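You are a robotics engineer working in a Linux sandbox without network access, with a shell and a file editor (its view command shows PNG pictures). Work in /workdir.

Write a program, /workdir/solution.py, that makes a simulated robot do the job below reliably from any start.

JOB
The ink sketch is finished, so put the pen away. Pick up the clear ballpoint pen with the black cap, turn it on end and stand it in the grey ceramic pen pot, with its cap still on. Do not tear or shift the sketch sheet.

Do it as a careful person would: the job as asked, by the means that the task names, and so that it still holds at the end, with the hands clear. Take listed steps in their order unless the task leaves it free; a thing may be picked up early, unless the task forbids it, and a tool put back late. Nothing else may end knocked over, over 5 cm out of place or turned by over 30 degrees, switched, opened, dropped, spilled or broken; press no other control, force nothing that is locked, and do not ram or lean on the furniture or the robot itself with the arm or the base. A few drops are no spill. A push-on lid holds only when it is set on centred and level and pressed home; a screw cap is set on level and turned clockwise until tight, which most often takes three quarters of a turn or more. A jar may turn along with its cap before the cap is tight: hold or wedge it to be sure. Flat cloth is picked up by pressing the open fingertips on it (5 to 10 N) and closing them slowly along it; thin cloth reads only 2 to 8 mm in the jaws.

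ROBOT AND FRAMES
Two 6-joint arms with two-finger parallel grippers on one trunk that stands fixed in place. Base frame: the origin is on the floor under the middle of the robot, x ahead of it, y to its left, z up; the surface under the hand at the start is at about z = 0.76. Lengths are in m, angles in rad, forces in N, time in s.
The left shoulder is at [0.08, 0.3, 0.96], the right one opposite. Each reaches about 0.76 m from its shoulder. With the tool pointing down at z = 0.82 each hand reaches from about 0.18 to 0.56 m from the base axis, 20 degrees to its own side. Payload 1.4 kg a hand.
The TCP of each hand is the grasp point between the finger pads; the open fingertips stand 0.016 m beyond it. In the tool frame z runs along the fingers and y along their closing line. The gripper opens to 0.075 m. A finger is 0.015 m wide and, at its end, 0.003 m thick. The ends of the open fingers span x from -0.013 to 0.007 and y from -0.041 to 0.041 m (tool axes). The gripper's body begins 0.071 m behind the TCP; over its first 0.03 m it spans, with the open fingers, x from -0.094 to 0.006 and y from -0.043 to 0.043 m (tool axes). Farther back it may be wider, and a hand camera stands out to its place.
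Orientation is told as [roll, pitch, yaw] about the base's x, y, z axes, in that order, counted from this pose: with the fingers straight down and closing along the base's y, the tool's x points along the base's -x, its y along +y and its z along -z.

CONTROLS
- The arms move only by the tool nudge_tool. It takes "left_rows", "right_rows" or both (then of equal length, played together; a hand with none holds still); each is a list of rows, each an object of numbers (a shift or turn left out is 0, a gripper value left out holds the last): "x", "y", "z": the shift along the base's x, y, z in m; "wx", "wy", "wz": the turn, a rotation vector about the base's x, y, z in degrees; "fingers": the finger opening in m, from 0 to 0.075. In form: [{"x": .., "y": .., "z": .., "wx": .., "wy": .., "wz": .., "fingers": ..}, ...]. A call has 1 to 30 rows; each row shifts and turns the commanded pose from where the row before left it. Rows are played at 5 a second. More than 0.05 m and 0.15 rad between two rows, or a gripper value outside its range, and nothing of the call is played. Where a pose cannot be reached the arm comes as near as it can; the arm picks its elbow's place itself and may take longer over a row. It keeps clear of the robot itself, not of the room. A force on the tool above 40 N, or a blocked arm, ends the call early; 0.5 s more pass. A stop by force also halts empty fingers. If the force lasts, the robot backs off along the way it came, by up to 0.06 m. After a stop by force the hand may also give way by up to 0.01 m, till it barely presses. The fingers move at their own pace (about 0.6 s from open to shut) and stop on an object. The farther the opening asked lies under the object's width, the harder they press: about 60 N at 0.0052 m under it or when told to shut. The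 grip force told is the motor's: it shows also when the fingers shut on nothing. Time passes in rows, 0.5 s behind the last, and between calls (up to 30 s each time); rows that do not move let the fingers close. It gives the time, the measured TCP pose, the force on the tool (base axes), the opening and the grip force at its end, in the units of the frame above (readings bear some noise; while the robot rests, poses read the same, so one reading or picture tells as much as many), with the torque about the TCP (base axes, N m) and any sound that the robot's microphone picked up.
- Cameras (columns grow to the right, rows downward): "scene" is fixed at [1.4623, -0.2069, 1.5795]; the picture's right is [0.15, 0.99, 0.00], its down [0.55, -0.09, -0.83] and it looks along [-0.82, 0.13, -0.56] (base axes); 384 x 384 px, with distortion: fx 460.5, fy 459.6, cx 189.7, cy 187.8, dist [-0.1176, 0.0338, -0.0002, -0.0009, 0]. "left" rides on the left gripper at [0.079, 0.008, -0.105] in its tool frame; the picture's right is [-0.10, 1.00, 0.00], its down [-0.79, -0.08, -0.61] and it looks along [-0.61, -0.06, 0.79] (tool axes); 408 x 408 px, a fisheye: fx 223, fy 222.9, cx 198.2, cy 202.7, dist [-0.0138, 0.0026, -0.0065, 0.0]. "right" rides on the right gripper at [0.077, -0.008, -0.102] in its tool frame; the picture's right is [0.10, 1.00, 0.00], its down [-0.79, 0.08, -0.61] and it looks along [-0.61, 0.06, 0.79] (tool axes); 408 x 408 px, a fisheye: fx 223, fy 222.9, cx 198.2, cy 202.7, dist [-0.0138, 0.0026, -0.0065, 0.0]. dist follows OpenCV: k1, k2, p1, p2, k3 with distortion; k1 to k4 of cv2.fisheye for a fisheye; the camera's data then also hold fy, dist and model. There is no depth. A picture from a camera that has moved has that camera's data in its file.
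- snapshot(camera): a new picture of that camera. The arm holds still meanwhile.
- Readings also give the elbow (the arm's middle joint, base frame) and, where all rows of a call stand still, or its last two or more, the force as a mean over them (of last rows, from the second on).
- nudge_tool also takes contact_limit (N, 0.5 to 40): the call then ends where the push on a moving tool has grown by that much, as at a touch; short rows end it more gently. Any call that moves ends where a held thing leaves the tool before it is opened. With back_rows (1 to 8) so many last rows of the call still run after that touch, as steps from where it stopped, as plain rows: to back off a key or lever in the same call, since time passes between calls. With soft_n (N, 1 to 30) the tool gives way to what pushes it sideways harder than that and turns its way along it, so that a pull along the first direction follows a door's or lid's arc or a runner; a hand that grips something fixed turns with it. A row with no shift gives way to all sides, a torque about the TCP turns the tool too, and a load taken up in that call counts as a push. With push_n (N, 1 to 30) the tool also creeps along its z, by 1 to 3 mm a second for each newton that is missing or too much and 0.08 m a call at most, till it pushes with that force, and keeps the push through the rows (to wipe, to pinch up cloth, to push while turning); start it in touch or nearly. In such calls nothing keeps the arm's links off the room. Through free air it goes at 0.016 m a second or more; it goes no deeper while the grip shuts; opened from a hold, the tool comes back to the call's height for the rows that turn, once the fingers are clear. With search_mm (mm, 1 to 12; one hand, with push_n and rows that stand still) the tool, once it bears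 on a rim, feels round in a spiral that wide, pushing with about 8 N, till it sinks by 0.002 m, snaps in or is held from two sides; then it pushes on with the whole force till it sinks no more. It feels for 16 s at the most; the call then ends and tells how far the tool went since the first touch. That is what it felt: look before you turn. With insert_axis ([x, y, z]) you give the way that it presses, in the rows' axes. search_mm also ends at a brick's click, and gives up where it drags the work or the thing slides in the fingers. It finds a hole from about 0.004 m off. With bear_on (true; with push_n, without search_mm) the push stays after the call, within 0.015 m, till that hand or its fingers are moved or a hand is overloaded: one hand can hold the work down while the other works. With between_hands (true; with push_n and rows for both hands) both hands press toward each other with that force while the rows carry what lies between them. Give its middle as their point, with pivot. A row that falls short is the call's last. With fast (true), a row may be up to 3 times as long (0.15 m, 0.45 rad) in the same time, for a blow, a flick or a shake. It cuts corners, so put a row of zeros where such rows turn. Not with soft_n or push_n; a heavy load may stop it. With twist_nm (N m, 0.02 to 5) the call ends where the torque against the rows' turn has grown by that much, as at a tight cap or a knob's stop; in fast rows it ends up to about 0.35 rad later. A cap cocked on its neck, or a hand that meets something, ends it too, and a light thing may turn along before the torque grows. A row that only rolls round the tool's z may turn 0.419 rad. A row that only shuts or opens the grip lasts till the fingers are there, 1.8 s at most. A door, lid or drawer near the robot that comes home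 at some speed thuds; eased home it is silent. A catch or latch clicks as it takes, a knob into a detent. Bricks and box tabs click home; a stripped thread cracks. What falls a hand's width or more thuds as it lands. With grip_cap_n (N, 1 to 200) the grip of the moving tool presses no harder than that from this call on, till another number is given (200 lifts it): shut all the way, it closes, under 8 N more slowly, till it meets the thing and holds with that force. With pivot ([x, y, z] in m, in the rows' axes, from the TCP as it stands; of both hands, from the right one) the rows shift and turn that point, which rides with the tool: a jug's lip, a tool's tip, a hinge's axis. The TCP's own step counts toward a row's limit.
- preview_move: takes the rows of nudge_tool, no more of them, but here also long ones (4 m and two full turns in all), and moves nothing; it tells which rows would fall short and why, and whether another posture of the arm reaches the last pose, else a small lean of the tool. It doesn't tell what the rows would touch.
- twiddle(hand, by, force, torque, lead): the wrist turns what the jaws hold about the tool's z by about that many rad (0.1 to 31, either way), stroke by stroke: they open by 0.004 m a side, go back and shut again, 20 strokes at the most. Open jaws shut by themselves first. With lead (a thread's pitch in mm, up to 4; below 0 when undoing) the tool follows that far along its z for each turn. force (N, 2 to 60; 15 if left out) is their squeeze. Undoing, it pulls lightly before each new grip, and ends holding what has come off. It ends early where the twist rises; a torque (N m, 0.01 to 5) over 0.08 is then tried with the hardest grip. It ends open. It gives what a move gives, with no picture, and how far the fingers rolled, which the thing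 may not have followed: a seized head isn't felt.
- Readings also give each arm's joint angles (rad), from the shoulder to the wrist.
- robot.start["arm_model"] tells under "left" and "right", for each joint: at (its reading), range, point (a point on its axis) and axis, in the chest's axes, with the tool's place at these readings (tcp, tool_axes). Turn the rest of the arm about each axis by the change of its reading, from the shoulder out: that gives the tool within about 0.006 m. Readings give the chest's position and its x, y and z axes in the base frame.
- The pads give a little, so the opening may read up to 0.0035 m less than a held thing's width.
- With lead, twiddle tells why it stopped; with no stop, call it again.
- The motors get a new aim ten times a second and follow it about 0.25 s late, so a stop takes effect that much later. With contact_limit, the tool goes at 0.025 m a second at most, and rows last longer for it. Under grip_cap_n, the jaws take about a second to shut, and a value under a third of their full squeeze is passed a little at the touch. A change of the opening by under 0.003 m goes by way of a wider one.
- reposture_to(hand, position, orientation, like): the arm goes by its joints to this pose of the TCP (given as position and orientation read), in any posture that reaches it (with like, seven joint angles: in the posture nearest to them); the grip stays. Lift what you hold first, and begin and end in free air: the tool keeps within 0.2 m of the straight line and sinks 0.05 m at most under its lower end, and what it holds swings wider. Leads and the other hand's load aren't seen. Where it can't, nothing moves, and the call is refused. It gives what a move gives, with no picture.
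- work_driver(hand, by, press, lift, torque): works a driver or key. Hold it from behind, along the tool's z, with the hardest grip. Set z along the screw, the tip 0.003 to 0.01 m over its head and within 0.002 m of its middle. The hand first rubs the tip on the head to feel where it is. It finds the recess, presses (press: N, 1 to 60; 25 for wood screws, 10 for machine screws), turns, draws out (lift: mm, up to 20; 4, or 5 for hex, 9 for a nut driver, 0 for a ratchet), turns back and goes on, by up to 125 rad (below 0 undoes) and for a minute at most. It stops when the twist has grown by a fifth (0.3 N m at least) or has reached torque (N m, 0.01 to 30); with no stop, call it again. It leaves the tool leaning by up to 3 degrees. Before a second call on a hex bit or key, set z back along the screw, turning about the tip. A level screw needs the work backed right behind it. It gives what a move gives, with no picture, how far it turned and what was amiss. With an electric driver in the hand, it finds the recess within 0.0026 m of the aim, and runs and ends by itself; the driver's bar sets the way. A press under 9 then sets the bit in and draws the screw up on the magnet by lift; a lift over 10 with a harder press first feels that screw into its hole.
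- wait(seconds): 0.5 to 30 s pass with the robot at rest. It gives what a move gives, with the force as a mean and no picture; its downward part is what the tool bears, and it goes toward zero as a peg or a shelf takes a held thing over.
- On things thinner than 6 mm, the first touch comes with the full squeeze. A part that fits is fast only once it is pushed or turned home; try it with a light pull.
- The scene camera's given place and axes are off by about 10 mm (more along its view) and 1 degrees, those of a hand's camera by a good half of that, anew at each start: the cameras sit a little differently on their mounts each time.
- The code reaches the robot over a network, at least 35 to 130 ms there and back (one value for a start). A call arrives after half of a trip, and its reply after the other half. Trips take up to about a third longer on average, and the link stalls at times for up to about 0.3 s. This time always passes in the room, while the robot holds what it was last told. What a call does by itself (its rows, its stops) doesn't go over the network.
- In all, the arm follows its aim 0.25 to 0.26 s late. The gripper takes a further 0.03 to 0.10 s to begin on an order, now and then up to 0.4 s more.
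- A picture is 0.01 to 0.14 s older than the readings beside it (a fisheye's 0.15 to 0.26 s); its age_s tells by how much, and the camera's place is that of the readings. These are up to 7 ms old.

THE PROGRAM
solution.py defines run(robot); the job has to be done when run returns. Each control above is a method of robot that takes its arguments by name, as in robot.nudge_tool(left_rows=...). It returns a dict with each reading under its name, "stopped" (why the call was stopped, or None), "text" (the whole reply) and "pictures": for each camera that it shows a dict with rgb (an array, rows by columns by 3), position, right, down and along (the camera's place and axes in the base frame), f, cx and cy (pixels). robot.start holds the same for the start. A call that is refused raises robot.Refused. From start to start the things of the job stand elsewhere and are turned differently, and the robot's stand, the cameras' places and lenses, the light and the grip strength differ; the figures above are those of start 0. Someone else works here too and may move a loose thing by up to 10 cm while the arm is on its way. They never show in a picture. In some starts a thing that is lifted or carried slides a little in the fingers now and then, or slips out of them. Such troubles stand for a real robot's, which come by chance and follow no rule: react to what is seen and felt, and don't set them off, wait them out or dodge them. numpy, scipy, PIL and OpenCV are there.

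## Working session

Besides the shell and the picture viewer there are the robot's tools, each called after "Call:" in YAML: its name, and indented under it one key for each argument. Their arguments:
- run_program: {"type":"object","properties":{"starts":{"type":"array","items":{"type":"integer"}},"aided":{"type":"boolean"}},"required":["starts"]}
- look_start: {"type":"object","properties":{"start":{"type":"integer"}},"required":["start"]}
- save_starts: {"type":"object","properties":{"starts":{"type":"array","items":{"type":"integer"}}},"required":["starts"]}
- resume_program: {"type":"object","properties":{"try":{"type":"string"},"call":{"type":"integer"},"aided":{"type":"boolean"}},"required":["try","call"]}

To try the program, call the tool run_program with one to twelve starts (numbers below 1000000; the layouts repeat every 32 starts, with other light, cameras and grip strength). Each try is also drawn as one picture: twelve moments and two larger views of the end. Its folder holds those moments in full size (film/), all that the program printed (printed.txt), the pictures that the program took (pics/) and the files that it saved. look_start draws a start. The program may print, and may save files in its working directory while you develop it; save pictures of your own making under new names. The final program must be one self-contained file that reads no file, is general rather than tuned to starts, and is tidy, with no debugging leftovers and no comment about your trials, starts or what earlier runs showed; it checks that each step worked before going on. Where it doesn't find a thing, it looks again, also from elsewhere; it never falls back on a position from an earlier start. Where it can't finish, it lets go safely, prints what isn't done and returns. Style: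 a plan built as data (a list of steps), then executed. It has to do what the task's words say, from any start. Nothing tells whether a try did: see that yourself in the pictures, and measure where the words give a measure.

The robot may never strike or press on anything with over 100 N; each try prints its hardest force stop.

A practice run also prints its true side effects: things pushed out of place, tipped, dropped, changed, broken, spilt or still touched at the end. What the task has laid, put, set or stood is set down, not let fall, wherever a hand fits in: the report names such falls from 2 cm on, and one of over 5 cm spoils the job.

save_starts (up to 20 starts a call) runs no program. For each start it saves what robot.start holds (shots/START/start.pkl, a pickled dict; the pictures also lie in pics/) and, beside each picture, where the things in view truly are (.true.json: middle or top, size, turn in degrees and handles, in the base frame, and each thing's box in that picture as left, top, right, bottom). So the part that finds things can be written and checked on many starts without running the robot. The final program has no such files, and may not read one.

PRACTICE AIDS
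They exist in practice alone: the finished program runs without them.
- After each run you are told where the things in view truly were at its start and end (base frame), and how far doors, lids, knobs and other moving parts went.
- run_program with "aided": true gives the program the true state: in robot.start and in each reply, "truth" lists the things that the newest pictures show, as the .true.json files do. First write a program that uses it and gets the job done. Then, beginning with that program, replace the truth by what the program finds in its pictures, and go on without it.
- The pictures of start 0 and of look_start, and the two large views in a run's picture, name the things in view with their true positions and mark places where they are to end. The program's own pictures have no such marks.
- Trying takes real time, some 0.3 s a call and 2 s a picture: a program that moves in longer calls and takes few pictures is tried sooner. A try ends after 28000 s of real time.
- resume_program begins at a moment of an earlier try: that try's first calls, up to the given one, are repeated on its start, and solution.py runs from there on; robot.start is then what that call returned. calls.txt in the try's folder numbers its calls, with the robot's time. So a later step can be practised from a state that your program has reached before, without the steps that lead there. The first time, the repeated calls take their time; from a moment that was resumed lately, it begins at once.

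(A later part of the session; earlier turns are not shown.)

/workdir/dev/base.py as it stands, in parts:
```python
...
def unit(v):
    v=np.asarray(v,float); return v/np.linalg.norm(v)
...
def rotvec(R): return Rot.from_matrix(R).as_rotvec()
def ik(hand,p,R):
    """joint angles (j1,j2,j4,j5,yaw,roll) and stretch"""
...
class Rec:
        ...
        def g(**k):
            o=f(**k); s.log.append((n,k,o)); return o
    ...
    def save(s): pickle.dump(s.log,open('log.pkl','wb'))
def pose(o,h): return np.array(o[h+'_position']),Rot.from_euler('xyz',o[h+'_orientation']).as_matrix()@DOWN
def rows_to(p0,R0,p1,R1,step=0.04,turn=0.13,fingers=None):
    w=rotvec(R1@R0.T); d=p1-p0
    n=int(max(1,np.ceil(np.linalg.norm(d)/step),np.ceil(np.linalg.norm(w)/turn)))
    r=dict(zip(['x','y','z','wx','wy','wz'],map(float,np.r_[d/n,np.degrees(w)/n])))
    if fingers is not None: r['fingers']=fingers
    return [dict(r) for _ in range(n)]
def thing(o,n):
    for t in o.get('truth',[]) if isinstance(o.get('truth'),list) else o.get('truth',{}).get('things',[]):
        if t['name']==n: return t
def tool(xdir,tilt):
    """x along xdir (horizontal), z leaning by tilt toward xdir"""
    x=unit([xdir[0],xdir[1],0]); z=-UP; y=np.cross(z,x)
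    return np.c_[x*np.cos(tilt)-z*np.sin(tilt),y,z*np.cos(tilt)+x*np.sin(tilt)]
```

```bash
cd /workdir; ls runs/003_start0 runs/003_start0/pics; grep -v '^\(left\|right\|chest\|time\)' runs/003_start0/printed.txt | cut -c1-170 | head -36
python3 - <<'E'
from PIL import Image
import glob
fs=sorted(glob.glob('runs/003_start0/pics/*left.png'))[-4:]
M=Image.new('RGB',(612*2,612*2))
for i,f in enumerate(fs): M.paste(Image.open(f).resize((612,612),Image.LANCZOS),(612*(i%2),612*(i//2)))
M.save('dev/h.png')
E
```

```text
runs/003_start0:
calls.txt
film
film.png
log.pkl
pics
printed.txt
solution.py

runs/003_start0/pics:
000_left.json
000_left.png
000_right.json
000_right.png
000_scene.json
000_scene.png
002_left.json
002_left.png
004_left.json
004_left.png
006_left.json
006_left.png
009_left.json
009_left.png
032_left.json
032_left.png
<class 'list'> [{'name': 'ballpoint pen', 'centre': [0.512, 0.141, 0.765], 'size': [0.008, 0.008, 0.146], 'yaw': -51.0, 'tilt': 89, 'foot_top_z': [0.76, 0.769]}, {'name':
t 2.6 cmd [0.5042 0.1594 0.936 ] err [-0.389   2.8884  3.3   ] [ 0.1338 -0.4627  0.5124] F [-10.1, 2.9, -3.2] None 0.075 []
(array([-0.2664,  0.6467,  1.1212,  1.1191, -0.2921,  0.8582]), np.float64(0.46698129027266905)) [0.267, 0.648, 0.0, 1.121, 1.119, 1.278, -0.857]
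t 3.6 cmd [0.5042 0.1594 0.876 ] err [1.511  1.2884 6.9   ] [-0.0152 -0.6988  0.4636] F [1.2, 0.4, 1.3] None 0.075 []
(array([-0.2681,  0.668 ,  1.3115,  0.9025, -0.2933,  0.8569]), np.float64(0.4439763112527274)) [0.269, 0.668, 0.0, 1.311, 0.902, 1.278, -0.857]
t 4.5 cmd [0.5042 0.1594 0.836 ] err [0.311  1.0884 5.2   ] [-0.0249 -0.53    0.3985] F [-4.7, 0.8, 1.6] None 0.075 []
(array([-0.2689,  0.7079,  1.4143,  0.7627, -0.2943,  0.8571]), np.float64(0.42986131411670164)) [0.269, 0.709, 0.0, 1.414, 0.763, 1.278, -0.857]
t 5.3 cmd [0.5042 0.1594 0.806 ] err [1.511  0.7884 6.2   ] [-0.036 -0.65   0.442] F [-1.3, 0.7, 2.3] None 0.075 []
(array([-0.269 ,  0.7518,  1.4606,  0.6701, -0.2937,  0.8563]), np.float64(0.4231277282033189)) [0.269, 0.752, 0.0, 1.459, 0.672, 1.278, -0.857]
t 6.2 cmd [0.5042 0.1594 0.806 ] err [1.511  0.7884 6.3   ] [-0.036 -0.65   0.442] F [0.5, 0.0, 2.0] None 0.075 []
t 6.9 cmd [0.5042 0.1594 0.806 ] err [1.411  0.7884 6.2   ] [-0.036 -0.65   0.442] F [0.0, 0.3, 1.2] None 0.075 []
t 7.7 cmd [0.5042 0.1594 0.806 ] err [1.411  0.7884 6.2   ] [ 0.0487 -0.5564  0.4198] F [-1.3, -0.4, 1.2] None 0.075 []
t 8.7 cmd [0.5042 0.1594 0.806 ] err [1.511  0.9884 6.1   ] [ 0.0481 -0.5565  0.3052] F [-0.3, -0.2, 0.7] None 0.0349 []
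t 9.4 cmd [0.5042 0.1594 0.803 ] err [2.211  0.8884 7.    ] [-0.0159 -0.6988  0.349 ] F [0.3, 0.6, 0.9] None 0.0349 []
t 10.2 cmd [0.5042 0.1594 0.8   ] err [1.911  0.8884 7.7   ] [-0.0159 -0.6988  0.349 ] F [0.5, 0.8, 1.3] None 0.0349 []
t 11.1 cmd [0.5042 0.1594 0.797 ] err [2.111  0.6884 7.7   ] [-0.0574 -0.6011  0.3058] F [-1.0, 1.3, 2.0] None 0.0349 []
t 11.9 cmd [0.5042 0.1594 0.794 ] err [2.211  0.8884 8.    ] [-0.0159 -0.6988  0.349 ] F [-0.4, -0.1, 2.7] None 0.0349 []
t 12.7 cmd [0.5042 0.1594 0.791 ] err [1.511  0.9884 6.8   ] [ 0.0801 -0.4853  0.2835] F [-1.9, 0.6, 1.1] None 0.0349 []
t 13.4 cmd [0.5042 0.1594 0.788 ] err [3.111  0.3884 7.9   ] [-0.0163 -0.6988  0.2917] F [0.3, 0.2, 2.6] None 0.0349 []
t 14.2 cmd [0.5042 0.1594 0.785 ] err [3.311  0.1884 8.1   ] [-0.0163 -0.6988  0.2917] F [0.2, 0.2, 2.6] None 0.0349 []
t 15.0 cmd [0.5042 0.1594 0.782 ] err [3.411  0.0884 7.8   ] [-0.0159 -0.6988  0.349 ] F [-0.1, -0.7, 1.1] None 0.0349 []
t 15.7 cmd [0.5042 0.1594 0.779 ] err [2.311  0.1884 7.1   ] [-0.0163 -0.6988  0.2917] F [-0.4, 1.0, 2.0] None 0.0349 []
t 16.5 cmd [0.5042 0.1594 0.776 ] err [2.611  0.1884 7.7   ] [-0.0163 -0.6988  0.2917] F [-0.4, 0.3, 2.6] None 0.0349 []
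t 17.3 cmd [0.5042 0.1594 0.773 ] err [ 2.611   0.0884 10.2   ] [-0.0163 -0.6988  0.2917] F [-3.4, 1.5, 3.5] None 0.0349 []
t 18.0 cmd [0.5042 0.1594 0.77  ] err [ 2.811   0.0884 13.    ] [-0.0163 -0.6988  0.2917] F [-0.9, 0.2, 3.8] None 0.0349 []
t 18.8 cmd [0.5042 0.1594 0.767 ] err [ 2.811  -0.0116 15.7   ] [-0.0163 -0.6988  0.2917] F [-1.1, 0.8, 5.5] None 0.0349 []
t 19.6 cmd [0.5042 0.1594 0.764 ] err [ 3.011   0.7884 18.5   ] [-0.0163 -0.6988  0.2917] F [-4.3, 1.4, 7.2] None 0.0349 []
t 20.4 cmd [0.5042 0.1594 0.761 ] err [ 2.711  -0.0116 21.1   ] [-0.0163 -0.6988  0.2917] F [-4.2, 1.5, 9.0] None 0.0349 []
t 21.1 cmd [0.5042 0.1594 0.758 ] err [ 3.111   0.0884 24.    ] [-0.0804 -0.841   0.3356] F [-2.2, 0.9, 9.5] None 0.0348 []
t 22.0 cmd [0.5042 0.1594 0.761 ] err [ 3.111   0.1884 21.3   ] [-0.0804 -0.841   0.3356] F [-4.0, 0.8, 7.2] None 0.0348 []
t 22.8 cmd [0.5042 0.1594 0.764 ] err [ 3.111   0.2884 18.5   ] [ 0.0252 -0.7965  0.3349] F [-2.1, 0.6, 7.1] None 0.0348 []
t 23.5 cmd [0.5042 0.1594 0.767 ] err [ 3.111   0.3884 16.    ] [ 0.0252 -0.7965  0.3349] F [-3.5, 1.5, 5.7] None 0.0348 []
t 24.3 cmd [0.5042 0.1594 0.77  ] err [ 3.211   0.8884 13.2   ] [ 0.026  -0.7964  0.4495] F [-1.4, 0.6, 4.4] None 0.0349 []
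t 25.1 cmd [0.5042 0.1594 0.773 ] err [ 3.211   1.1884 10.2   ] [ 0.026  -0.7964  0.4495] F [-2.0, 1.3, 4.4] None 0.0349 []
t 25.8 cmd [0.5042 0.1594 0.776 ] err [3.111  1.0884 7.5   ] [ 0.0052 -0.7476  0.4279] F [-1.3, -0.1, 3.1] None 0.0349 []
t 26.6 cmd [0.5042 0.1594 0.779 ] err [3.011  0.8884 5.2   ] [ 0.0052 -0.7476  0.4279] F [-3.8, 0.0, 1.1] None 0.0349 []
```

View /workdir/dev/h.png

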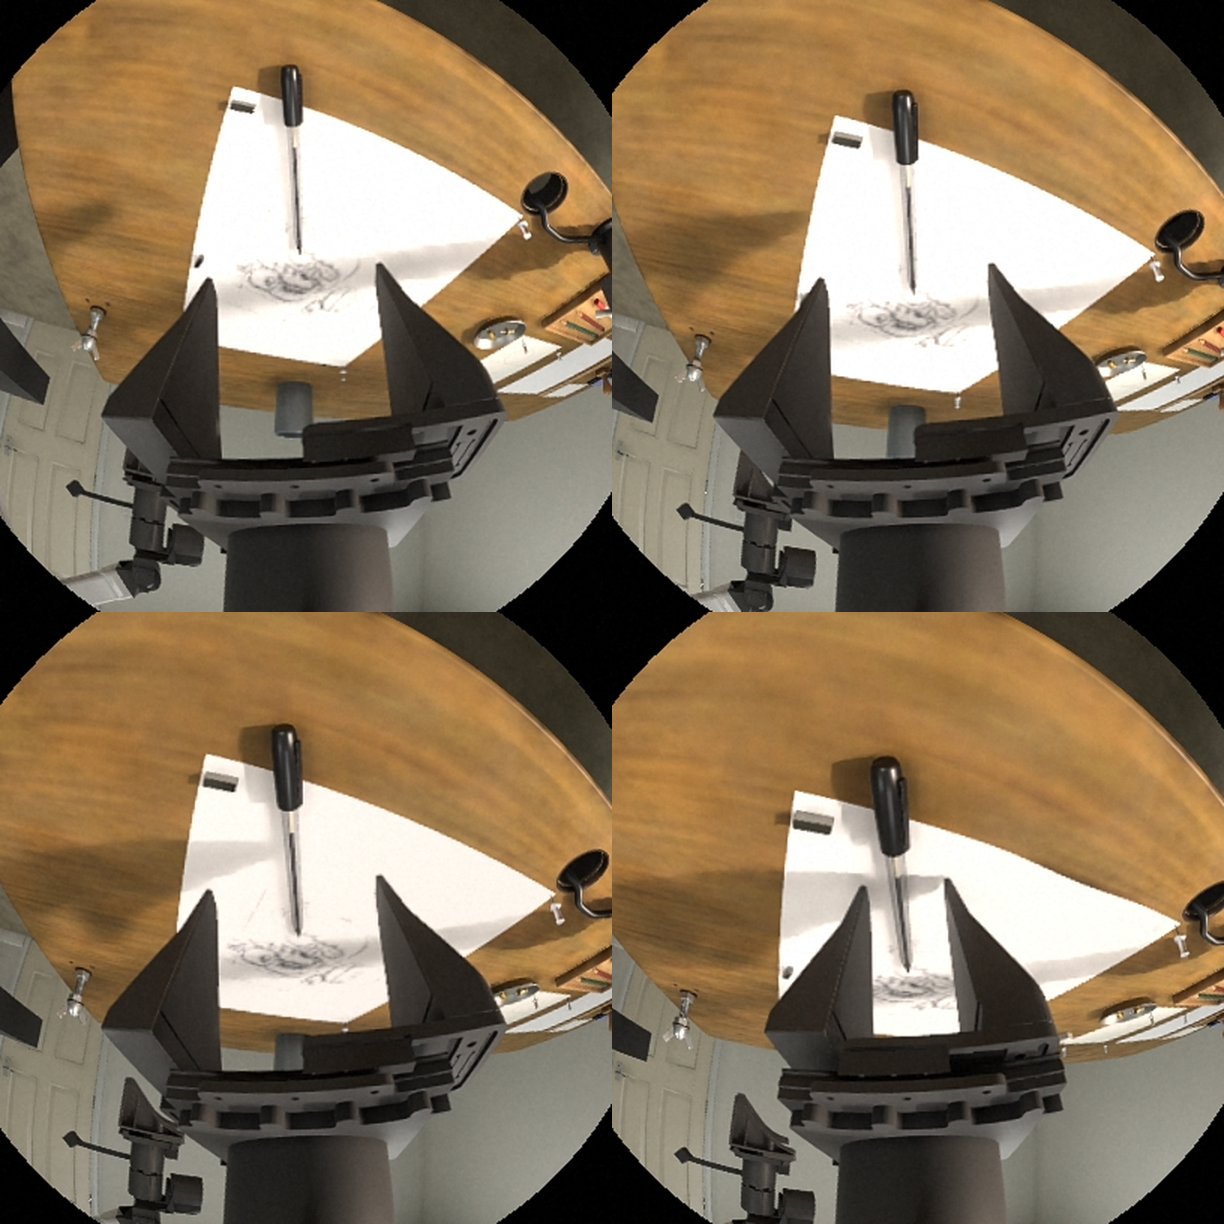

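```bash
cd /workdir; cat > dev/e2.py <<'E'
def run(robot):
    r=Rec(robot)
    try: main(r)
    finally: r.save()
class Arm:
    def __init__(s,r,h):
        s.r=r; s.h=h; s.o=r.start; s.cp,s.cR=pose(r.start,h); s.home=(s.cp+0.05*UP,s.cR)
    @property
    def p(s): return pose(s.o,s.h)[0]
    @property
    def R(s): return pose(s.o,s.h)[1]
    def go(s,p,R,say=True,**k):
        kk={a:k.pop(a) for a in ('step','fingers') if a in k}
        rows=rows_to(s.cp,s.cR,p,R,**kk)
        for i in range(0,len(rows),30):
            s.o=s.r.nudge_tool(**{s.h+'_rows':rows[i:i+30]},**k)
        s.cp,s.cR=p,R; o=s.o
        if say or o['stopped']: print(s.h,'t',o['time'],'at',s.p,'err',((s.p-p)*1000).round(1),np.degrees(rotvec(s.R@R.T)).round(1),'F',o[s.h+'_force'],o['stopped'],o[s.h+'_gripper_width'],o[s.h+'_grip_force'])
    def settle(s,p,R,n=4):
        for i in range(n):
            e=p-s.p; e[2]=0
            if np.linalg.norm(e)<0.001: break
            s.go(s.cp+e,s.cR,say=False)
    def touch(s):
        stall=0; z=s.p[2]; zs=[z]
        for i in range(25):
            s.go(s.cp-0.002*UP,s.cR,say=False); zs.append(s.p[2])
            if len(zs)>3 and zs[-3]-zs[-1]<0.0012: break
        print('touch',(np.array(zs)*1000).round(1)); return zs[-3]
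def state(r,cam,tag):
    o=r.snapshot(camera=cam)
    print(tag,[(t['name'],t['centre'],t.get('yaw'),t.get('tilt')) for t in o['truth'] if t['name'] in('ballpoint pen','pen cap')]); return o
def pick(r,a,g,R):
    a.go(np.r_[g[:2],0.88],R,fingers=0.03); state(r,a.h,'hover')
    t=np.r_[g[:2],0.776+0.018]-0.012*R[:,2]*[1,1,0]
    a.go(t,R); a.settle(t,R); state(r,a.h,'low')
    z=a.touch(); state(r,a.h,'touch')
    c=a.cp.copy(); a.go(c+0.04*UP,R); a.go(c+0.012*UP,R)
    zs=[]
    for i in range(12):
        e=a.p[2]-(z+0.001); zs.append(a.p[2])
        if e<0.0004: break
        a.go(a.cp-min(max(0.6*e,0.0005),0.004)*UP,R,say=False)
    print('2nd',(np.array(zs)*1000).round(1))
    a.go(a.cp,R,fingers=0.0,grip_cap_n=25); a.go(a.cp,R); state(r,a.h,'shut')
    a.go(a.cp+0.07*UP,R); state(r,a.h,'lifted')
def main(r):
    o=r.start; L=Arm(r,'left'); Rt=Arm(r,'right')
    pen=np.array(thing(o,'ballpoint pen')['centre']); cap=np.array(thing(o,'pen cap')['centre']); pot=np.array(thing(o,'pen pot')['centre'])
    u=unit(np.r_[(cap-pen)[:2],0]); g=pen+0.03*u
    pick(r,L,g,tool(u,np.radians(-15)))
    R=tool([0,1],np.radians(-15)); g=np.array([0.39,0.05,0.85])
    L.go(g,R); state(r,'left','relay'); L.go(g-0.052*UP,R); L.touch(); 
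    L.go(L.cp,R,fingers=0.025); state(r,'left','laid'); L.go(L.cp+0.1*UP,R); o=state(r,'left','left it')
    L.go(*L.home,fingers=0.075)
    pen=np.array(thing(o,'ballpoint pen')['centre']); cap=np.array(thing(o,'pen cap')['centre'])
    u=unit(np.r_[(cap-pen)[:2],0]); g=pen+0.035*u
    Rt.go(*Rt.home)
    al=np.radians(10)
    pick(r,Rt,g,tool(-u,al))
    Rt.go(np.array([0.42,-0.1,0.97]),Rt.cR)
    f=unit(np.r_[pot[:2]-[0.06,-0.3],0]); th=np.radians(75)
    R=tool(-f,-th)
    top=np.r_[pot[:2],1.03]
    Rt.go(top-0.10*f,R); state(r,'right','before'); r.snapshot(camera='scene')
    Rt.go(top-0.05*UP,R); Rt.settle(top,R); state(r,'right','over'); r.snapshot(camera='scene')
    Rt.go(Rt.cp-0.04*UP,R); state(r,'right','in')
    Rt.go(Rt.cp-0.05*UP,R); state(r,'right','in2'); Rt.touch(); state(r,'right','floor');  r.snapshot(camera='scene')
    Rt.go(Rt.cp,R,fingers=0.06); state(r,'right','open')
    Rt.go(Rt.cp-0.08*f+0.04*UP,R); state(r,'right','back'); r.snapshot(camera='scene')
    Rt.go(Rt.cp+0.08*UP,R); state(r,'right','up')
E
cat dev/base.py dev/e2.py > solution.py
cat > dev/mont.py <<'E'
import sys,glob
from PIL import Image,ImageDraw
def mont(fs,out='dev/h.png',cols=4,sz=408):
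    M=Image.new('RGB',(sz*cols,sz*((len(fs)+cols-1)//cols)))
    for i,f in enumerate(fs):
        im=Image.open(f).convert('RGB').resize((sz,sz),Image.LANCZOS); ImageDraw.Draw(im).text((3,3),'/'.join(f.split('/')[-3::2]),fill=(255,255,0))
        M.paste(im,(sz*(i%cols),sz*(i//cols)))
    M.save(out)
if __name__=='__main__': mont(sys.argv[3:],cols=int(sys.argv[1]),sz=int(sys.argv[2]))
E
```

```text
(no output)
```

Call:
run_program:
  starts: [0]
  aided: true

```text
start 0: the program ran to its end; ended at 88 s after 112 calls; force stops 0; side effects: none; picture: runs/004_start0/film.png
truly, at the start (base frame, m): ballpoint pen middle [0.512, 0.141, 0.765], turned -51.0 degrees; pen pot middle [0.665, -0.274, 0.805], turned 172.0 degrees; model stand middle [0.519, 0.639, 0.43], turned 0.0 degrees; curtain ring middle [0.405, 0.435, 0.839], slid to 0.0 (shut 0.0, open -0.15); curtain ring middle [0.345, 0.435, 0.839], slid to -0.0 (shut 0.0, open -0.094); curtain ring middle [0.485, 0.435, 0.839], slid to 0.0 (shut 0.0, open -0.226); pen cap middle [0.484, 0.207, 0.766], turned -50.0 degrees; curtain ring middle [0.303, 0.435, 0.839], slid to -0.0 (shut 0.0, open -0.056); block magnet middle [0.46, 0.19, 0.763], turned 3.0 degrees; curtain ring middle [0.26, 0.435, 0.839], slid to -0.0 (shut 0.0, open -0.017); wing nut middle [0.333, -0.12, 0.816], turned 0.0 degrees; washer middle [0.333, -0.12, 0.804], turned 0.0 degrees; washer middle [0.333, -0.12, 0.802], turned 0.0 degrees; hex lock nut middle [0.333, -0.12, 0.797], turned 0.0 degrees; block magnet middle [0.464, -0.137, 0.763], turned 24.0 degrees; curtain ring middle [0.646, 0.435, 0.839], slid to 0.0 (shut 0.0, open -0.379)
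truly, at the end (base frame, m): ballpoint pen middle [0.512, 0.141, 0.765], turned -51.0 degrees; pen pot middle [0.665, -0.274, 0.805], turned 172.0 degrees; model stand middle [0.519, 0.639, 0.43], turned 0.0 degrees; curtain ring middle [0.485, 0.435, 0.839], slid to 0.0 (shut 0.0, open -0.226); pen cap middle [0.485, 0.207, 0.766], turned -51.0 degrees; block magnet middle [0.46, 0.189, 0.763], turned 3.0 degrees; curtain ring middle [0.26, 0.435, 0.839], slid to -0.0 (shut 0.0, open -0.017); block magnet middle [0.458, 0.031, 0.763], turned 76.0 degrees; pen drawer middle [0.66, -0.275, 0.665], slid to 0.0 (shut 0.0, open 0.3); wing nut middle [0.333, -0.12, 0.816], turned 0.0 degrees; washer middle [0.333, -0.12, 0.802], turned 0.0 degrees; hex lock nut middle [0.333, -0.12, 0.797], turned 0.0 degrees; sketch sheet middle [0.575, 0.025, 0.76], its own corners [[0.461, -0.15, 0.76], [0.7, -0.15, 0.76], [0.7, 0.2, 0.76], [0.45, 0.2, 0.76]], 100% lying open; pebble middle [0.495, 0.665, 0.917], turned 40.0 degrees; plaster wedge middle [0.714, 0.552, 0.897], turned 15.0 degrees; push pin middle [0.696, -0.145, 0.773], turned 0.0 degrees
truly, parts that move: curtain ring slides from 0 (shut) to -150 (open) mm: 0 at the start, 0 to 0 on the way, 0 at the end; curtain ring slides from 0 (shut) to -94 (open) mm: -0 at the start, -0 to -0 on the way, -0 at the end; curtain ring slides from 0 (shut) to -226 (open) mm: 0 at the start, 0 to 0 on the way, 0 at the end; curtain ring slides from 0 (shut) to -56 (open) mm: -0 at the start, -0 to -0 on the way, -0 at the end; curtain ring slides from 0 (shut) to -17 (open) mm: -0 at the start, -0 to -0 on the way, -0 at the end; curtain ring slides from 0 (shut) to -379 (open) mm: 0 at the start, 0 to 0 on the way, 0 at the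 end; desk lamp switch turns from -22 (shut) to 22 (open) degrees: -22 at the start, -22 to -22 on the way, -22 at the end; curtain ring slides from 0 (shut) to -439 (open) mm: 0 at the start, 0 to 0 on the way, 0 at the end
121.6    13.2] [  6.6  -4.2 -62.4] F [0.5, 0.7, 0.9] None 0.0 20.4
right t 55.0 at [ 0.4468 -0.0351  0.8132] err [ -264.9 -1121.6    13.2] [  6.6  -4.2 -62.4] F [0.5, 0.2, 0.7] None 0.0 20.8
shut [('ballpoint pen', [0.512, 0.141, 0.765], -51.0, 89), ('pen cap', [0.485, 0.207, 0.766], -51.0, 89)]
right t 56.2 at [ 0.4401 -0.0408  0.8363] err [ -271.6 -1127.3   -33.7] [  4.4  -3.2 -62.5] F [5.9, 3.9, -2.2] None 0.0 20.6
lifted [('ballpoint pen', [0.512, 0.141, 0.765], -51.0, 89), ('pen cap', [0.485, 0.207, 0.766], -51.0, 89)]
right t 61.6 at [ 0.2565 -0.8022  0.9121] err [-163.5 -702.2  -57.9] [  5.4  -4.9 -62.5] F [-1.9, 4.2, -1.0] None 0.0 20.6
right t 62.4 at [ 0.2568 -0.8022  0.912 ] err [-308.3 -523.9 -118. ] [-38.3  70.9  36.4] F [-2.6, 5.7, -0.6] None 0.0 20.1
before [('ballpoint pen', [0.512, 0.141, 0.765], -51.0, 89), ('pen cap', [0.485, 0.207, 0.766], -51.0, 89)]
right t 63.3 at [ 0.2746 -0.7991  0.8992] err [-390.4 -525.1  -80.8] [-38.3  70.8  36.5] F [-2.4, 5.4, 1.1] None 0.0 20.5
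over [('ballpoint pen', [0.512, 0.141, 0.765], -51.0, 89), ('pen cap', [0.485, 0.207, 0.766], -51.0, 89)]
right t 69.6 at [ 0.5399 -0.4427  0.8626] err [ -919.8 -1222.4   -77.4] [-39.5  67.7  35.4] F [-3.7, 0.5, 0.1] None 0.0 20.8
in [('ballpoint pen', [0.512, 0.141, 0.765], -51.0, 89), ('pen cap', [0.485, 0.207, 0.766], -51.0, 89)]
right t 70.7 at [ 0.5359 -0.4416  0.8075] err [ -923.8 -1221.3   -82.5] [-38.7  69.1  36.3] F [-2.2, -0.2, 0.8] None 0.0 20.6
in2 [('ballpoint pen', [0.512, 0.141, 0.765], -51.0, 89), ('pen cap', [0.485, 0.207, 0.766], -51.0, 89)]
touch [807.5 805.7 802.9 802.6 801.2 798.6 796.5 794.4 792.5 790.4 789.5 786.6 785.7 783.6 782.5 778.9 776.8 776.4 776.3]
floor [('ballpoint pen', [0.512, 0.141, 0.765], -51.0, 89), ('pen cap', [0.485, 0.207, 0.766], -51.0, 89)]
right t 85.9 at [ 0.5517 -0.4504  0.7815] err [ -908.  -1230.1   -72.5] [-41.7  66.9  33.6] F [3.3, -0.9, 3.1] None 0.0598 0.0
open [('ballpoint pen', [0.512, 0.141, 0.765], -51.0, 89), ('pen cap', [0.485, 0.207, 0.766], -51.0, 89)]
right t 87.1 at [ 0.4557 -0.4448  0.804 ] err [ -924.1 -1221.1   -90. ] [-38.7  70.1  35.8] F [7.8, -0.4, -1.7] None 0.0601 0.0
back [('ballpoint pen', [0.512, 0.141, 0.765], -51.0, 89), ('pen cap', [0.485, 0.207, 0.766], -51.0, 89)]
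right t 88.2 at [ 0.4519 -0.4452  0.8806] err [ -927.9 -1221.5   -93.4] [-38.5  70.5  36.1] F [4.9, -0.2, -0.3] None 0.0601 0.2
up [('ballpoint pen', [0.512, 0.141, 0.765], -51.0, 89), ('pen cap', [0.485, 0.207, 0.766], -51.0, 89)]
```

```bash
cd /workdir; head -32 runs/004_start0/printed.txt | cut -c1-200; python3 dev/mont.py 4 408 $(ls runs/004_start0/pics/*left.png | sed -n 2,5p)
```

```text
left t 2.6 at [0.5003 0.1714 0.8834] err [0.  2.8 3.4] [ 0.  -0.6  0.5] F [-9.4, 3.1, -1.5] None 0.0298 0.1
hover [('ballpoint pen', [0.512, 0.141, 0.765], -51.0, 89), ('pen cap', [0.484, 0.207, 0.766], -50.0, 89)]
left t 3.8 at [0.5026 0.1712 0.8021] err [ 3.5 -0.3  8.1] [ 0.  -0.8  0.5] F [-3.5, 1.3, 1.6] None 0.0298 0.0
low [('ballpoint pen', [0.512, 0.141, 0.765], -51.0, 89), ('pen cap', [0.484, 0.207, 0.766], -50.0, 89)]
touch [797.7 796.  794.2 792.1 790.6 790.3 789.5]
touch [('ballpoint pen', [0.512, 0.141, 0.765], -51.0, 89), ('pen cap', [0.484, 0.207, 0.766], -50.0, 89)]
left t 11.0 at [0.4949 0.1741 0.8136] err [-4.2  3.3 -8.4] [0.6 1.2 0.4] F [-0.3, -1.2, -2.1] None 0.0298 0.1
left t 11.8 at [0.504  0.1707 0.8047] err [ 4.9 -0.1 10.7] [-0.1 -1.4  0.4] F [-1.4, 0.0, 3.6] None 0.0298 0.0
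2nd [804.7 797.  794.4 793.  792.1 790.9]
left t 17.8 at [0.503  0.1712 0.7911] err [3.9 0.4 7.4] [ 0.1 -1.1  0.2] F [-0.1, -0.9, 0.0] stopped in row 1 (left hand): the held thing left the tool; the commanded pose is now the measured one 0.0 
left t 18.6 at [0.503  0.1712 0.791 ] err [3.9 0.4 7.3] [ 0.1 -1.1  0.2] F [-0.2, -0.5, 0.7] None 0.0 26.1
shut [('ballpoint pen', [0.512, 0.141, 0.765], -51.0, 89), ('pen cap', [0.485, 0.207, 0.766], -51.0, 89)]
left t 19.6 at [0.5012 0.1719 0.8533] err [ 2.1  1.1 -0.4] [ 0.4 -0.3  0.1] F [2.0, -0.3, -2.0] None 0.0 26.5
lifted [('ballpoint pen', [0.512, 0.141, 0.765], -51.0, 89), ('pen cap', [0.485, 0.207, 0.766], -51.0, 89)]
left t 21.2 at [0.3932 0.0521 0.8507] err [3.2 2.1 0.7] [ 0.3 -0.3  0.6] F [5.5, -2.8, 0.4] None 0.0 26.5
relay [('ballpoint pen', [0.512, 0.141, 0.765], -51.0, 89), ('pen cap', [0.485, 0.207, 0.766], -51.0, 89)]
left t 22.3 at [0.3963 0.0488 0.8099] err [ 6.3 -1.2 11.9] [-0.7 -1.5  0.5] F [-2.1, 1.0, 2.7] None 0.0 26.4
touch [809.9 806.3 805.2 804.7 802.3 800.  798.3 796.9 794.3 793.5 790.3 787.8 786.5 784.3 781.2 781.  781. ]
left t 35.6 at [0.3846 0.05   0.7812] err [-5.4  0.  15.2] [-0.1  1.3  0. ] F [-2.1, -1.1, 4.9] None 0.0248 0.0
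laid [('ballpoint pen', [0.512, 0.141, 0.765], -51.0, 89), ('pen cap', [0.485, 0.207, 0.766], -51.0, 89)]
left t 36.9 at [0.3895 0.0487 0.8667] err [-0.5 -1.3  0.7] [-0.3  0.2 -0.1] F [-2.0, 0.6, -2.9] None 0.025 0.0
left it [('ballpoint pen', [0.512, 0.141, 0.765], -51.0, 89), ('pen cap', [0.485, 0.207, 0.766], -51.0, 89)]
left t 40.1 at [0.402  0.2962 0.942 ] err [ 2.6 -2.7  6.7] [ 0.6 -0.6 -0.7] F [-7.0, 0.4, -1.1] None 0.075 0.0
right t 41.1 at [ 0.3923 -0.3018  0.929 ] err [-1.8  0.1 -5.5] [0.1 0.7 0.1] F [-0.3, 0.3, -3.0] None 0.075 0.1
right t 43.5 at [ 0.4398 -0.0937  0.9105] err [ -58.9 -267.1   30.5] [  5.6  -3.8 -62.9] F [5.3, 4.0, 1.1] None 0.0298 0.1
hover [('ballpoint pen', [0.512, 0.141, 0.765], -51.0, 89), ('pen cap', [0.485, 0.207, 0.766], -51.0, 89)]
right t 44.7 at [ 0.4411 -0.0898  0.8301] err [ -56.9 -265.1   36.1] [  6.2  -4.  -62.7] F [-5.8, -4.0, 0.9] None 0.0298 0.0
low [('ballpoint pen', [0.512, 0.141, 0.765], -51.0, 89), ('pen cap', [0.485, 0.207, 0.766], -51.0, 89)]
touch [823.4 823.5 822.7 823.3]
touch [('ballpoint pen', [0.512, 0.141, 0.765], -51.0, 89), ('pen cap', [0.485, 0.207, 0.766], -51.0, 89)]
right t 51.4 at [ 0.442  -0.0398  0.8294] err [ -269.7 -1126.3     1.4] [  4.3  -3.2 -62.3] F [6.4, 4.8, -0.9] None 0.0298 0.1
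right t 52.2 at [ 0.4495 -0.0332  0.8168] err [ -262.2 -1119.7    16.8] [  7.6  -4.6 -62.2] F [-6.2, -5.2, -0.1] None 0.0298 0.1
```

View /workdir/dev/h.png

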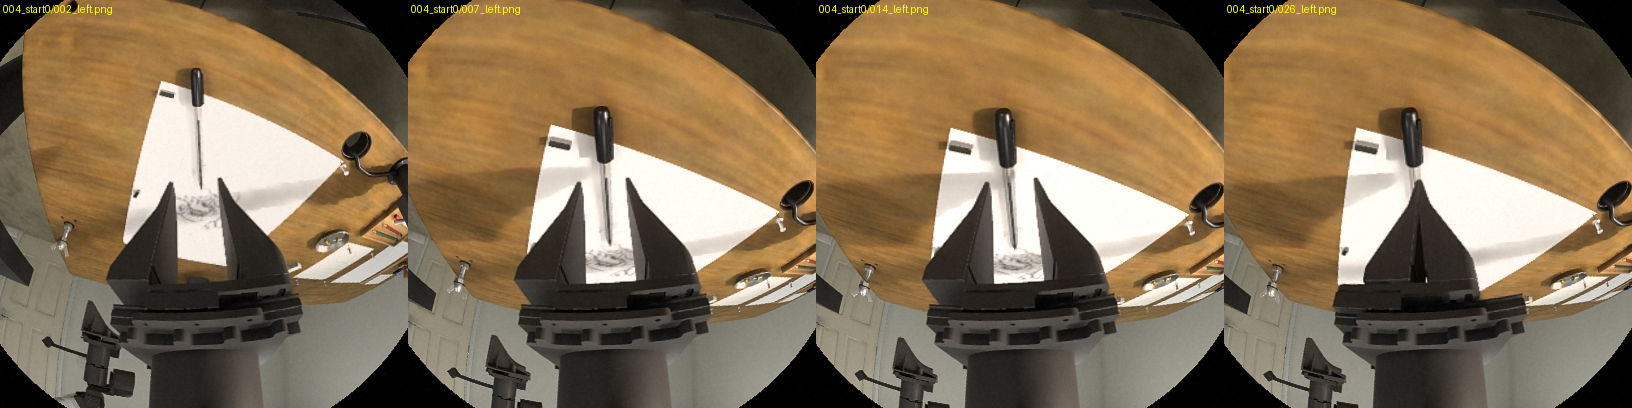

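```bash
cd /workdir; python3 - <<'E'
s=open('dev/e2.py').read()
s=s.replace("if len(zs)>3 and zs[-3]-zs[-1]<0.0012: break","if len(zs)>4 and zs[-4]-zs[-1]<0.001: break").replace("return zs[-3]","return zs[-4]")
s=s.replace("    a.go(a.cp+0.07*UP,R); state","    assert a.o[a.h+'_gripper_width']>0.003\n    a.go(a.cp+0.07*UP,R); state")
open('dev/e2.py','w').write(s)
E
cat dev/base.py dev/e2.py > solution.py
```

```text
(no output)
```

Call:
run_program:
  starts: [0]
  aided: true

```text
start 0: the program crashed; ended at 64 s after 77 calls; force stops 0; side effects: none; picture: runs/005_start0/film.png
truly, at the start (base frame, m): ballpoint pen middle [0.512, 0.141, 0.765], turned -51.0 degrees; pen pot middle [0.665, -0.274, 0.805], turned 172.0 degrees; model stand middle [0.519, 0.639, 0.43], turned 0.0 degrees; curtain ring middle [0.405, 0.435, 0.839], slid to 0.0 (shut 0.0, open -0.15); curtain ring middle [0.345, 0.435, 0.839], slid to -0.0 (shut 0.0, open -0.094); curtain ring middle [0.485, 0.435, 0.839], slid to 0.0 (shut 0.0, open -0.226); pen cap middle [0.484, 0.207, 0.766], turned -50.0 degrees; curtain ring middle [0.303, 0.435, 0.839], slid to -0.0 (shut 0.0, open -0.056); block magnet middle [0.46, 0.19, 0.763], turned 3.0 degrees; curtain ring middle [0.26, 0.435, 0.839], slid to -0.0 (shut 0.0, open -0.017); wing nut middle [0.333, -0.12, 0.816], turned 0.0 degrees; washer middle [0.333, -0.12, 0.804], turned 0.0 degrees; washer middle [0.333, -0.12, 0.802], turned 0.0 degrees; hex lock nut middle [0.333, -0.12, 0.797], turned 0.0 degrees; block magnet middle [0.464, -0.137, 0.763], turned 24.0 degrees; curtain ring middle [0.646, 0.435, 0.839], slid to 0.0 (shut 0.0, open -0.379)
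truly, at the end (base frame, m): ballpoint pen middle [0.395, 0.023, 0.764], turned -87.0 degrees; pen pot middle [0.665, -0.274, 0.805], turned 172.0 degrees; model stand middle [0.519, 0.639, 0.43], turned 0.0 degrees; pen cap middle [0.391, 0.095, 0.765], turned -87.0 degrees; block magnet middle [0.458, 0.031, 0.763], turned 76.0 degrees; hex lock nut middle [0.333, -0.12, 0.797], turned 0.0 degrees; washer middle [0.333, -0.12, 0.802], turned 0.0 degrees; washer middle [0.333, -0.12, 0.804], turned 0.0 degrees; wing nut middle [0.333, -0.12, 0.816], turned 0.0 degrees; curtain ring middle [0.345, 0.435, 0.839], slid to -0.0 (shut 0.0, open -0.094); block magnet middle [0.464, -0.137, 0.763], turned 24.0 degrees; block magnet middle [0.46, 0.19, 0.763], turned 3.0 degrees; curtain ring middle [0.485, 0.435, 0.839], slid to 0.0 (shut 0.0, open -0.226); curtain ring middle [0.303, 0.435, 0.839], slid to -0.0 (shut 0.0, open -0.056); sketch sheet middle [0.575, 0.025, 0.76], its own corners [[0.461, -0.15, 0.76], [0.7, -0.15, 0.76], [0.7, 0.2, 0.76], [0.45, 0.2, 0.76]], 100% lying open; curtain ring middle [0.26, 0.435, 0.839], slid to -0.0 (shut 0.0, open -0.017)
truly, parts that move: curtain ring slides from 0 (shut) to -150 (open) mm: 0 at the start, 0 to 0 on the way, 0 at the end; curtain ring slides from 0 (shut) to -94 (open) mm: -0 at the start, -0 to -0 on the way, -0 at the end; curtain ring slides from 0 (shut) to -226 (open) mm: 0 at the start, 0 to 0 on the way, 0 at the end; curtain ring slides from 0 (shut) to -56 (open) mm: -0 at the start, -0 to -0 on the way, -0 at the end; curtain ring slides from 0 (shut) to -17 (open) mm: -0 at the start, -0 to -0 on the way, -0 at the end; curtain ring slides from 0 (shut) to -379 (open) mm: 0 at the start, 0 to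 0 on the way, 0 at the end; desk lamp switch turns from -22 (shut) to 22 (open) degrees: -22 at the start, -22 to -22 on the way, -22 at the end; curtain ring slides from 0 (shut) to -439 (open) mm: 0 at the start, 0 to 0 on the way, 0 at the end
.1 781.5 781.5 781.3 781.2]
left t 36.4 at [0.3893 0.05   0.7812] err [-0.7  0.  11.2] [-0.3  0.2  0.3] F [1.4, 0.7, 5.6] None 0.0252 0.1
laid [('ballpoint pen', [0.395, 0.023, 0.764], -87.0, 89), ('pen cap', [0.392, 0.094, 0.765], -87.0, 89)]
left t 37.6 at [0.3879 0.0508 0.8645] err [-2.1  0.8 -5.5] [0.1 0.7 0.1] F [0.1, 0.4, -4.0] None 0.0253 0.0
left it [('ballpoint pen', [0.395, 0.023, 0.765], -87.0, 89), ('pen cap', [0.391, 0.095, 0.765], -87.0, 89)]
left t 40.9 at [0.3985 0.2967 0.9355] err [-0.9 -2.2  0.2] [-0.1 -0.3 -0.5] F [-6.3, 0.6, -1.5] None 0.0748 0.1
right t 41.8 at [ 0.3918 -0.3018  0.9285] err [-2.3  0.1 -6. ] [-0.   0.8  0.1] F [-4.2, -0.6, -2.6] None 0.075 0.0
right t 44.6 at [ 0.3935 -0.024   0.8977] err [  0.4 -81.9  17.7] [  2.9  -2.4 -21.6] F [3.1, 2.9, 1.9] None 0.0298 0.0
hover [('ballpoint pen', [0.395, 0.023, 0.765], -87.0, 89), ('pen cap', [0.391, 0.095, 0.765], -87.0, 89)]
right t 45.8 at [ 0.3945 -0.0197  0.8115] err [  1.6 -79.7  17.5] [  3.   -2.3 -21.4] F [-3.9, -5.2, 1.5] None 0.0298 0.1
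low [('ballpoint pen', [0.395, 0.023, 0.765], -87.0, 89), ('pen cap', [0.391, 0.095, 0.765], -87.0, 89)]
touch [800.  802.  802.3 802.  800.7 797.  795.5 795.1 794.7 792.4 791.9 791.7 791.5]
touch [('ballpoint pen', [0.395, 0.023, 0.764], -67.0, 89), ('pen cap', [0.391, 0.095, 0.765], -68.0, 89)]
right t 59.8 at [0.3843 0.0221 0.8107] err [ -22.7 -233.4    0.7] [  0.6  -1.3 -20.7] F [4.2, 4.9, -2.7] None 0.0298 0.2
right t 60.6 at [0.391  0.0289 0.793 ] err [ -16.  -226.6   11. ] [  3.   -2.7 -20.8] F [-2.8, -3.8, 0.8] None 0.0298 0.0
2nd [793.]
right t 62.6 at [0.3879 0.0261 0.7871] err [ -19.1 -229.4    5.1] [  2.1  -2.  -20.8] F [-1.6, -1.4, -0.7] None 0.0 20.2
right t 63.5 at [0.388  0.0262 0.7872] err [ -19.  -229.3    5.2] [  2.1  -2.  -20.8] F [-1.0, -0.3, -0.9] None 0.0 20.6
shut [('ballpoint pen', [0.395, 0.023, 0.764], -87.0, 89), ('pen cap', [0.391, 0.095, 0.765], -87.0, 89)]
Traceback (most recent call last):
  File "solution.py", line 47, in run
    try: main(r)
         ~~~~^^^
  File "solution.py", line 105, in main
    pick(r,Rt,g,tool(-u,al))
    ~~~~^^^^^^^^^^^^^^^^^^^^
  File "solution.py", line 90, in pick
    assert a.o[a.h+'_gripper_width']>0.003
           ^^^^^^^^^^^^^^^^^^^^^^^^^^^^^^^
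AssertionError
```

```bash
cd /workdir; head -14 runs/005_start0/printed.txt | cut -c1-200; cat > dev/e3.py <<'E'
def run(robot):
    o=robot.start
    for h,p,R in [('right',[0.393,y,0.88],tool([0,-1],np.radians(10))) for y in (-0.1,-0.05,0,0.06)]+[('right',[0.393,-0.03,0.78],tool([0,-1],np.radians(10))),('right',[0.55,-0.3,0.78],tool([-1,0],0)),('right',[0.53,-0.3,0.78],tool([-1,0],0)),('left',[0.235,0.40,0.78],tool([-.92,.38],0)),('left',[0.235,0.40,0.88],tool([-.92,.38],0))]:
        p=np.array(p); p0,R0=pose(o,h)
        q=robot.preview_move(**{h+'_rows':rows_to(p0,R0,p,R)})
        print(h,p,ik(h,p,R)); print(q['text'][:600]); 
    print({k:v for k,v in q.items() if k!='text'})
E
cat dev/base.py dev/e3.py > solution.py
```

```text
left t 2.6 at [0.4996 0.1712 0.8838] err [-0.7  2.6  3.8] [ 0.  -0.6  0.5] F [-7.6, 2.2, -1.6] None 0.0298 0.1
hover [('ballpoint pen', [0.512, 0.141, 0.765], -51.0, 89), ('pen cap', [0.484, 0.207, 0.766], -50.0, 89)]
left t 3.8 at [0.5023 0.1703 0.8025] err [ 3.2 -1.2  8.5] [-0.  -1.   0.3] F [-0.2, 0.5, 1.8] None 0.0298 0.0
low [('ballpoint pen', [0.512, 0.141, 0.765], -51.0, 89), ('pen cap', [0.484, 0.207, 0.766], -50.0, 89)]
touch [798.2 796.1 794.2 792.3 790.4 788.8 788.5 787.9 785.5 782.  782.  781.7 781.5]
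touch [('ballpoint pen', [0.512, 0.141, 0.765], -56.0, 89), ('pen cap', [0.485, 0.207, 0.766], -56.0, 89)]
left t 15.7 at [0.493  0.1747 0.7993] err [ -6.4   3.6 -10.7] [0.7 1.3 0.4] F [0.7, -1.0, -3.1] None 0.0298 0.1
left t 16.4 at [0.5047 0.1711 0.7921] err [ 5.3 -0.  10.1] [-0.1 -1.4  0.3] F [-2.2, 0.2, 3.0] None 0.0298 0.0
2nd [792.1 784.2 783.3]
left t 19.9 at [0.5013 0.1713 0.7821] err [1.9 0.2 4.8] [ 0.2 -0.7  0.1] F [0.7, 1.3, 0.6] None 0.0063 53.4
left t 20.7 at [0.5012 0.1713 0.7821] err [1.8 0.2 4.8] [ 0.2 -0.7  0.1] F [-0.3, 0.2, 1.0] None 0.0063 53.1
shut [('ballpoint pen', [0.515, 0.141, 0.765], 10.0, 89), ('pen cap', [0.485, 0.207, 0.766], 11.0, 89)]
left t 21.7 at [0.4978 0.172  0.8387] err [-1.6  0.9 -8.6] [0.5 0.8 0. ] F [-5.2, 1.2, -2.0] None 0.0063 53.2
lifted [('ballpoint pen', [0.512, 0.143, 0.821], 1.0, 88), ('pen cap', [0.481, 0.208, 0.823], 2.0, 88)]
```

Call:
run_program:
  starts: [0]

```text
start 0: the program ran to its end; ended at 1 s after 9 calls; force stops 0; side effects: none; picture: runs/006_start0/film.png
truly, at the start (base frame, m): ballpoint pen middle [0.512, 0.141, 0.765], turned -51.0 degrees; pen pot middle [0.665, -0.274, 0.805], turned 172.0 degrees; model stand middle [0.519, 0.639, 0.43], turned 0.0 degrees; curtain ring middle [0.405, 0.435, 0.839], slid to 0.0 (shut 0.0, open -0.15); curtain ring middle [0.345, 0.435, 0.839], slid to -0.0 (shut 0.0, open -0.094); curtain ring middle [0.485, 0.435, 0.839], slid to 0.0 (shut 0.0, open -0.226); pen cap middle [0.484, 0.207, 0.766], turned -50.0 degrees; curtain ring middle [0.303, 0.435, 0.839], slid to -0.0 (shut 0.0, open -0.056); block magnet middle [0.46, 0.19, 0.763], turned 3.0 degrees; curtain ring middle [0.26, 0.435, 0.839], slid to -0.0 (shut 0.0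, open -0.017); wing nut middle [0.333, -0.12, 0.816], turned 0.0 degrees; washer middle [0.333, -0.12, 0.804], turned 0.0 degrees; washer middle [0.333, -0.12, 0.802], turned 0.0 degrees; hex lock nut middle [0.333, -0.12, 0.797], turned 0.0 degrees; block magnet middle [0.464, -0.137, 0.763], turned 24.0 degrees; curtain ring middle [0.646, 0.435, 0.839], slid to 0.0 (shut 0.0, open -0.379)
truly, at the end (base frame, m): ballpoint pen middle [0.512, 0.141, 0.765], turned -51.0 degrees; pen pot middle [0.665, -0.274, 0.805], turned 172.0 degrees; model stand middle [0.519, 0.639, 0.43], turned 0.0 degrees; curtain ring middle [0.405, 0.435, 0.839], slid to 0.0 (shut 0.0, open -0.15); curtain ring middle [0.345, 0.435, 0.839], slid to -0.0 (shut 0.0, open -0.094); curtain ring middle [0.485, 0.435, 0.839], slid to 0.0 (shut 0.0, open -0.226); pen cap middle [0.484, 0.207, 0.766], turned -50.0 degrees; curtain ring middle [0.303, 0.435, 0.839], slid to -0.0 (shut 0.0, open -0.056); block magnet middle [0.46, 0.19, 0.763], turned 3.0 degrees; curtain ring middle [0.26, 0.435, 0.839], slid to -0.0 (shut 0.0, open -0.017); wing nut middle [0.333, -0.12, 0.816], turned 0.0 degrees; washer middle [0.333, -0.12, 0.804], turned 0.0 degrees; washer middle [0.333, -0.12, 0.802], turned 0.0 degrees; hex lock nut middle [0.333, -0.12, 0.797], turned 0.0 degrees; block magnet middle [0.464, -0.137, 0.763], turned 24.0 degrees; curtain ring middle [0.646, 0.435, 0.839], slid to 0.0 (shut 0.0, open -0.379)
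truly, parts that move: curtain ring slides from 0 (shut) to -150 (open) mm: 0 at the start, 0 to 0 on the way, 0 at the end; curtain ring slides from 0 (shut) to -94 (open) mm: -0 at the start, -0 to -0 on the way, -0 at the end; curtain ring slides from 0 (shut) to -226 (open) mm: 0 at the start, 0 to 0 on the way, 0 at the end; curtain ring slides from 0 (shut) to -56 (open) mm: -0 at the start, -0 to -0 on the way, -0 at the end; curtain ring slides from 0 (shut) to -17 (open) mm: -0 at the start, -0 to -0 on the way, -0 at the end; curtain ring slides from 0 (shut) to -379 (open) mm: 0 at the start, 0 to 0 on the way, 0 at the end
right [ 0.393 -0.1    0.88 ] (array([ 0.6853,  0.7062,  1.3091,  1.2374, -0.1349, -0.878 ]), np.float64(0.44428009072331714))
every row is in reach
right [ 0.393 -0.05   0.88 ] (array([ 0.7689,  0.8657,  1.0307,  1.3672, -0.1251, -0.7942]), np.float64(0.4764610067308202))
every row is in reach
right [0.393 0.    0.88 ] (array([ 0.8409,  1.1403,  0.514 ,  1.6179, -0.116 , -0.7223]), np.float64(0.5114101176090985))
right hand would fall short: row 13 (row 13: joint 4 at its end (1 is at the shoulder); short by 0.011 m and 0.052 rad; no clear posture reaches the last pose from here; it does with the tool turned by [0.0, -0.262, 0.052] rad about the base axes)
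right [0.393 0.06  0.88 ] (array([ 0.9143,  1.2989,  0.2402,  1.7413, -0.1062, -0.6491]), np.float64(0.5562931472501302))
right hand would fall short: row 11, 12, 13 (row 11: joint 4 at its end (1 is at the shoulder); short by 0.02 m and 0.087 rad; no clear posture reaches the last pose from here; it does with the tool turned by [0.262, 0.0, 0.0] rad about the base axes)
right [ 0.393 -0.03   0.78 ] (array([ 0.799 ,  1.046 ,  1.0991,  1.1222, -0.1214, -0.7641]), np.float64(0.469389633223785))
every row is in reach
right [ 0.55 -0.3   0.78] (array([0.    , 1.454 , 0.2402, 1.4474, 0.    , 0.    ]), np.float64(0.5175249655813717))
every row is in reach
right [ 0.53 -0.3   0.78] (array([0.    , 1.1865, 0.7784, 1.1767, 0.    , 0.    ]), np.float64(0.4976666454565747))
every row is in reach
left [0.235 0.4   0.78 ] (array([0.3682, 0.2092, 2.5041, 0.4283, 0.    , 0.7599]), np.float64(0.21960148014741016))
every row is in reach
left [0.235 0.4   0.88 ] (array([ 0.3682, -0.0724,  2.304 ,  0.9099,  0.    ,  0.7599]), np.float64(0.2651128251951108))
every row is in reach
{'stopped': None, 'every row is in reach': '', 'pictures': {}}
```

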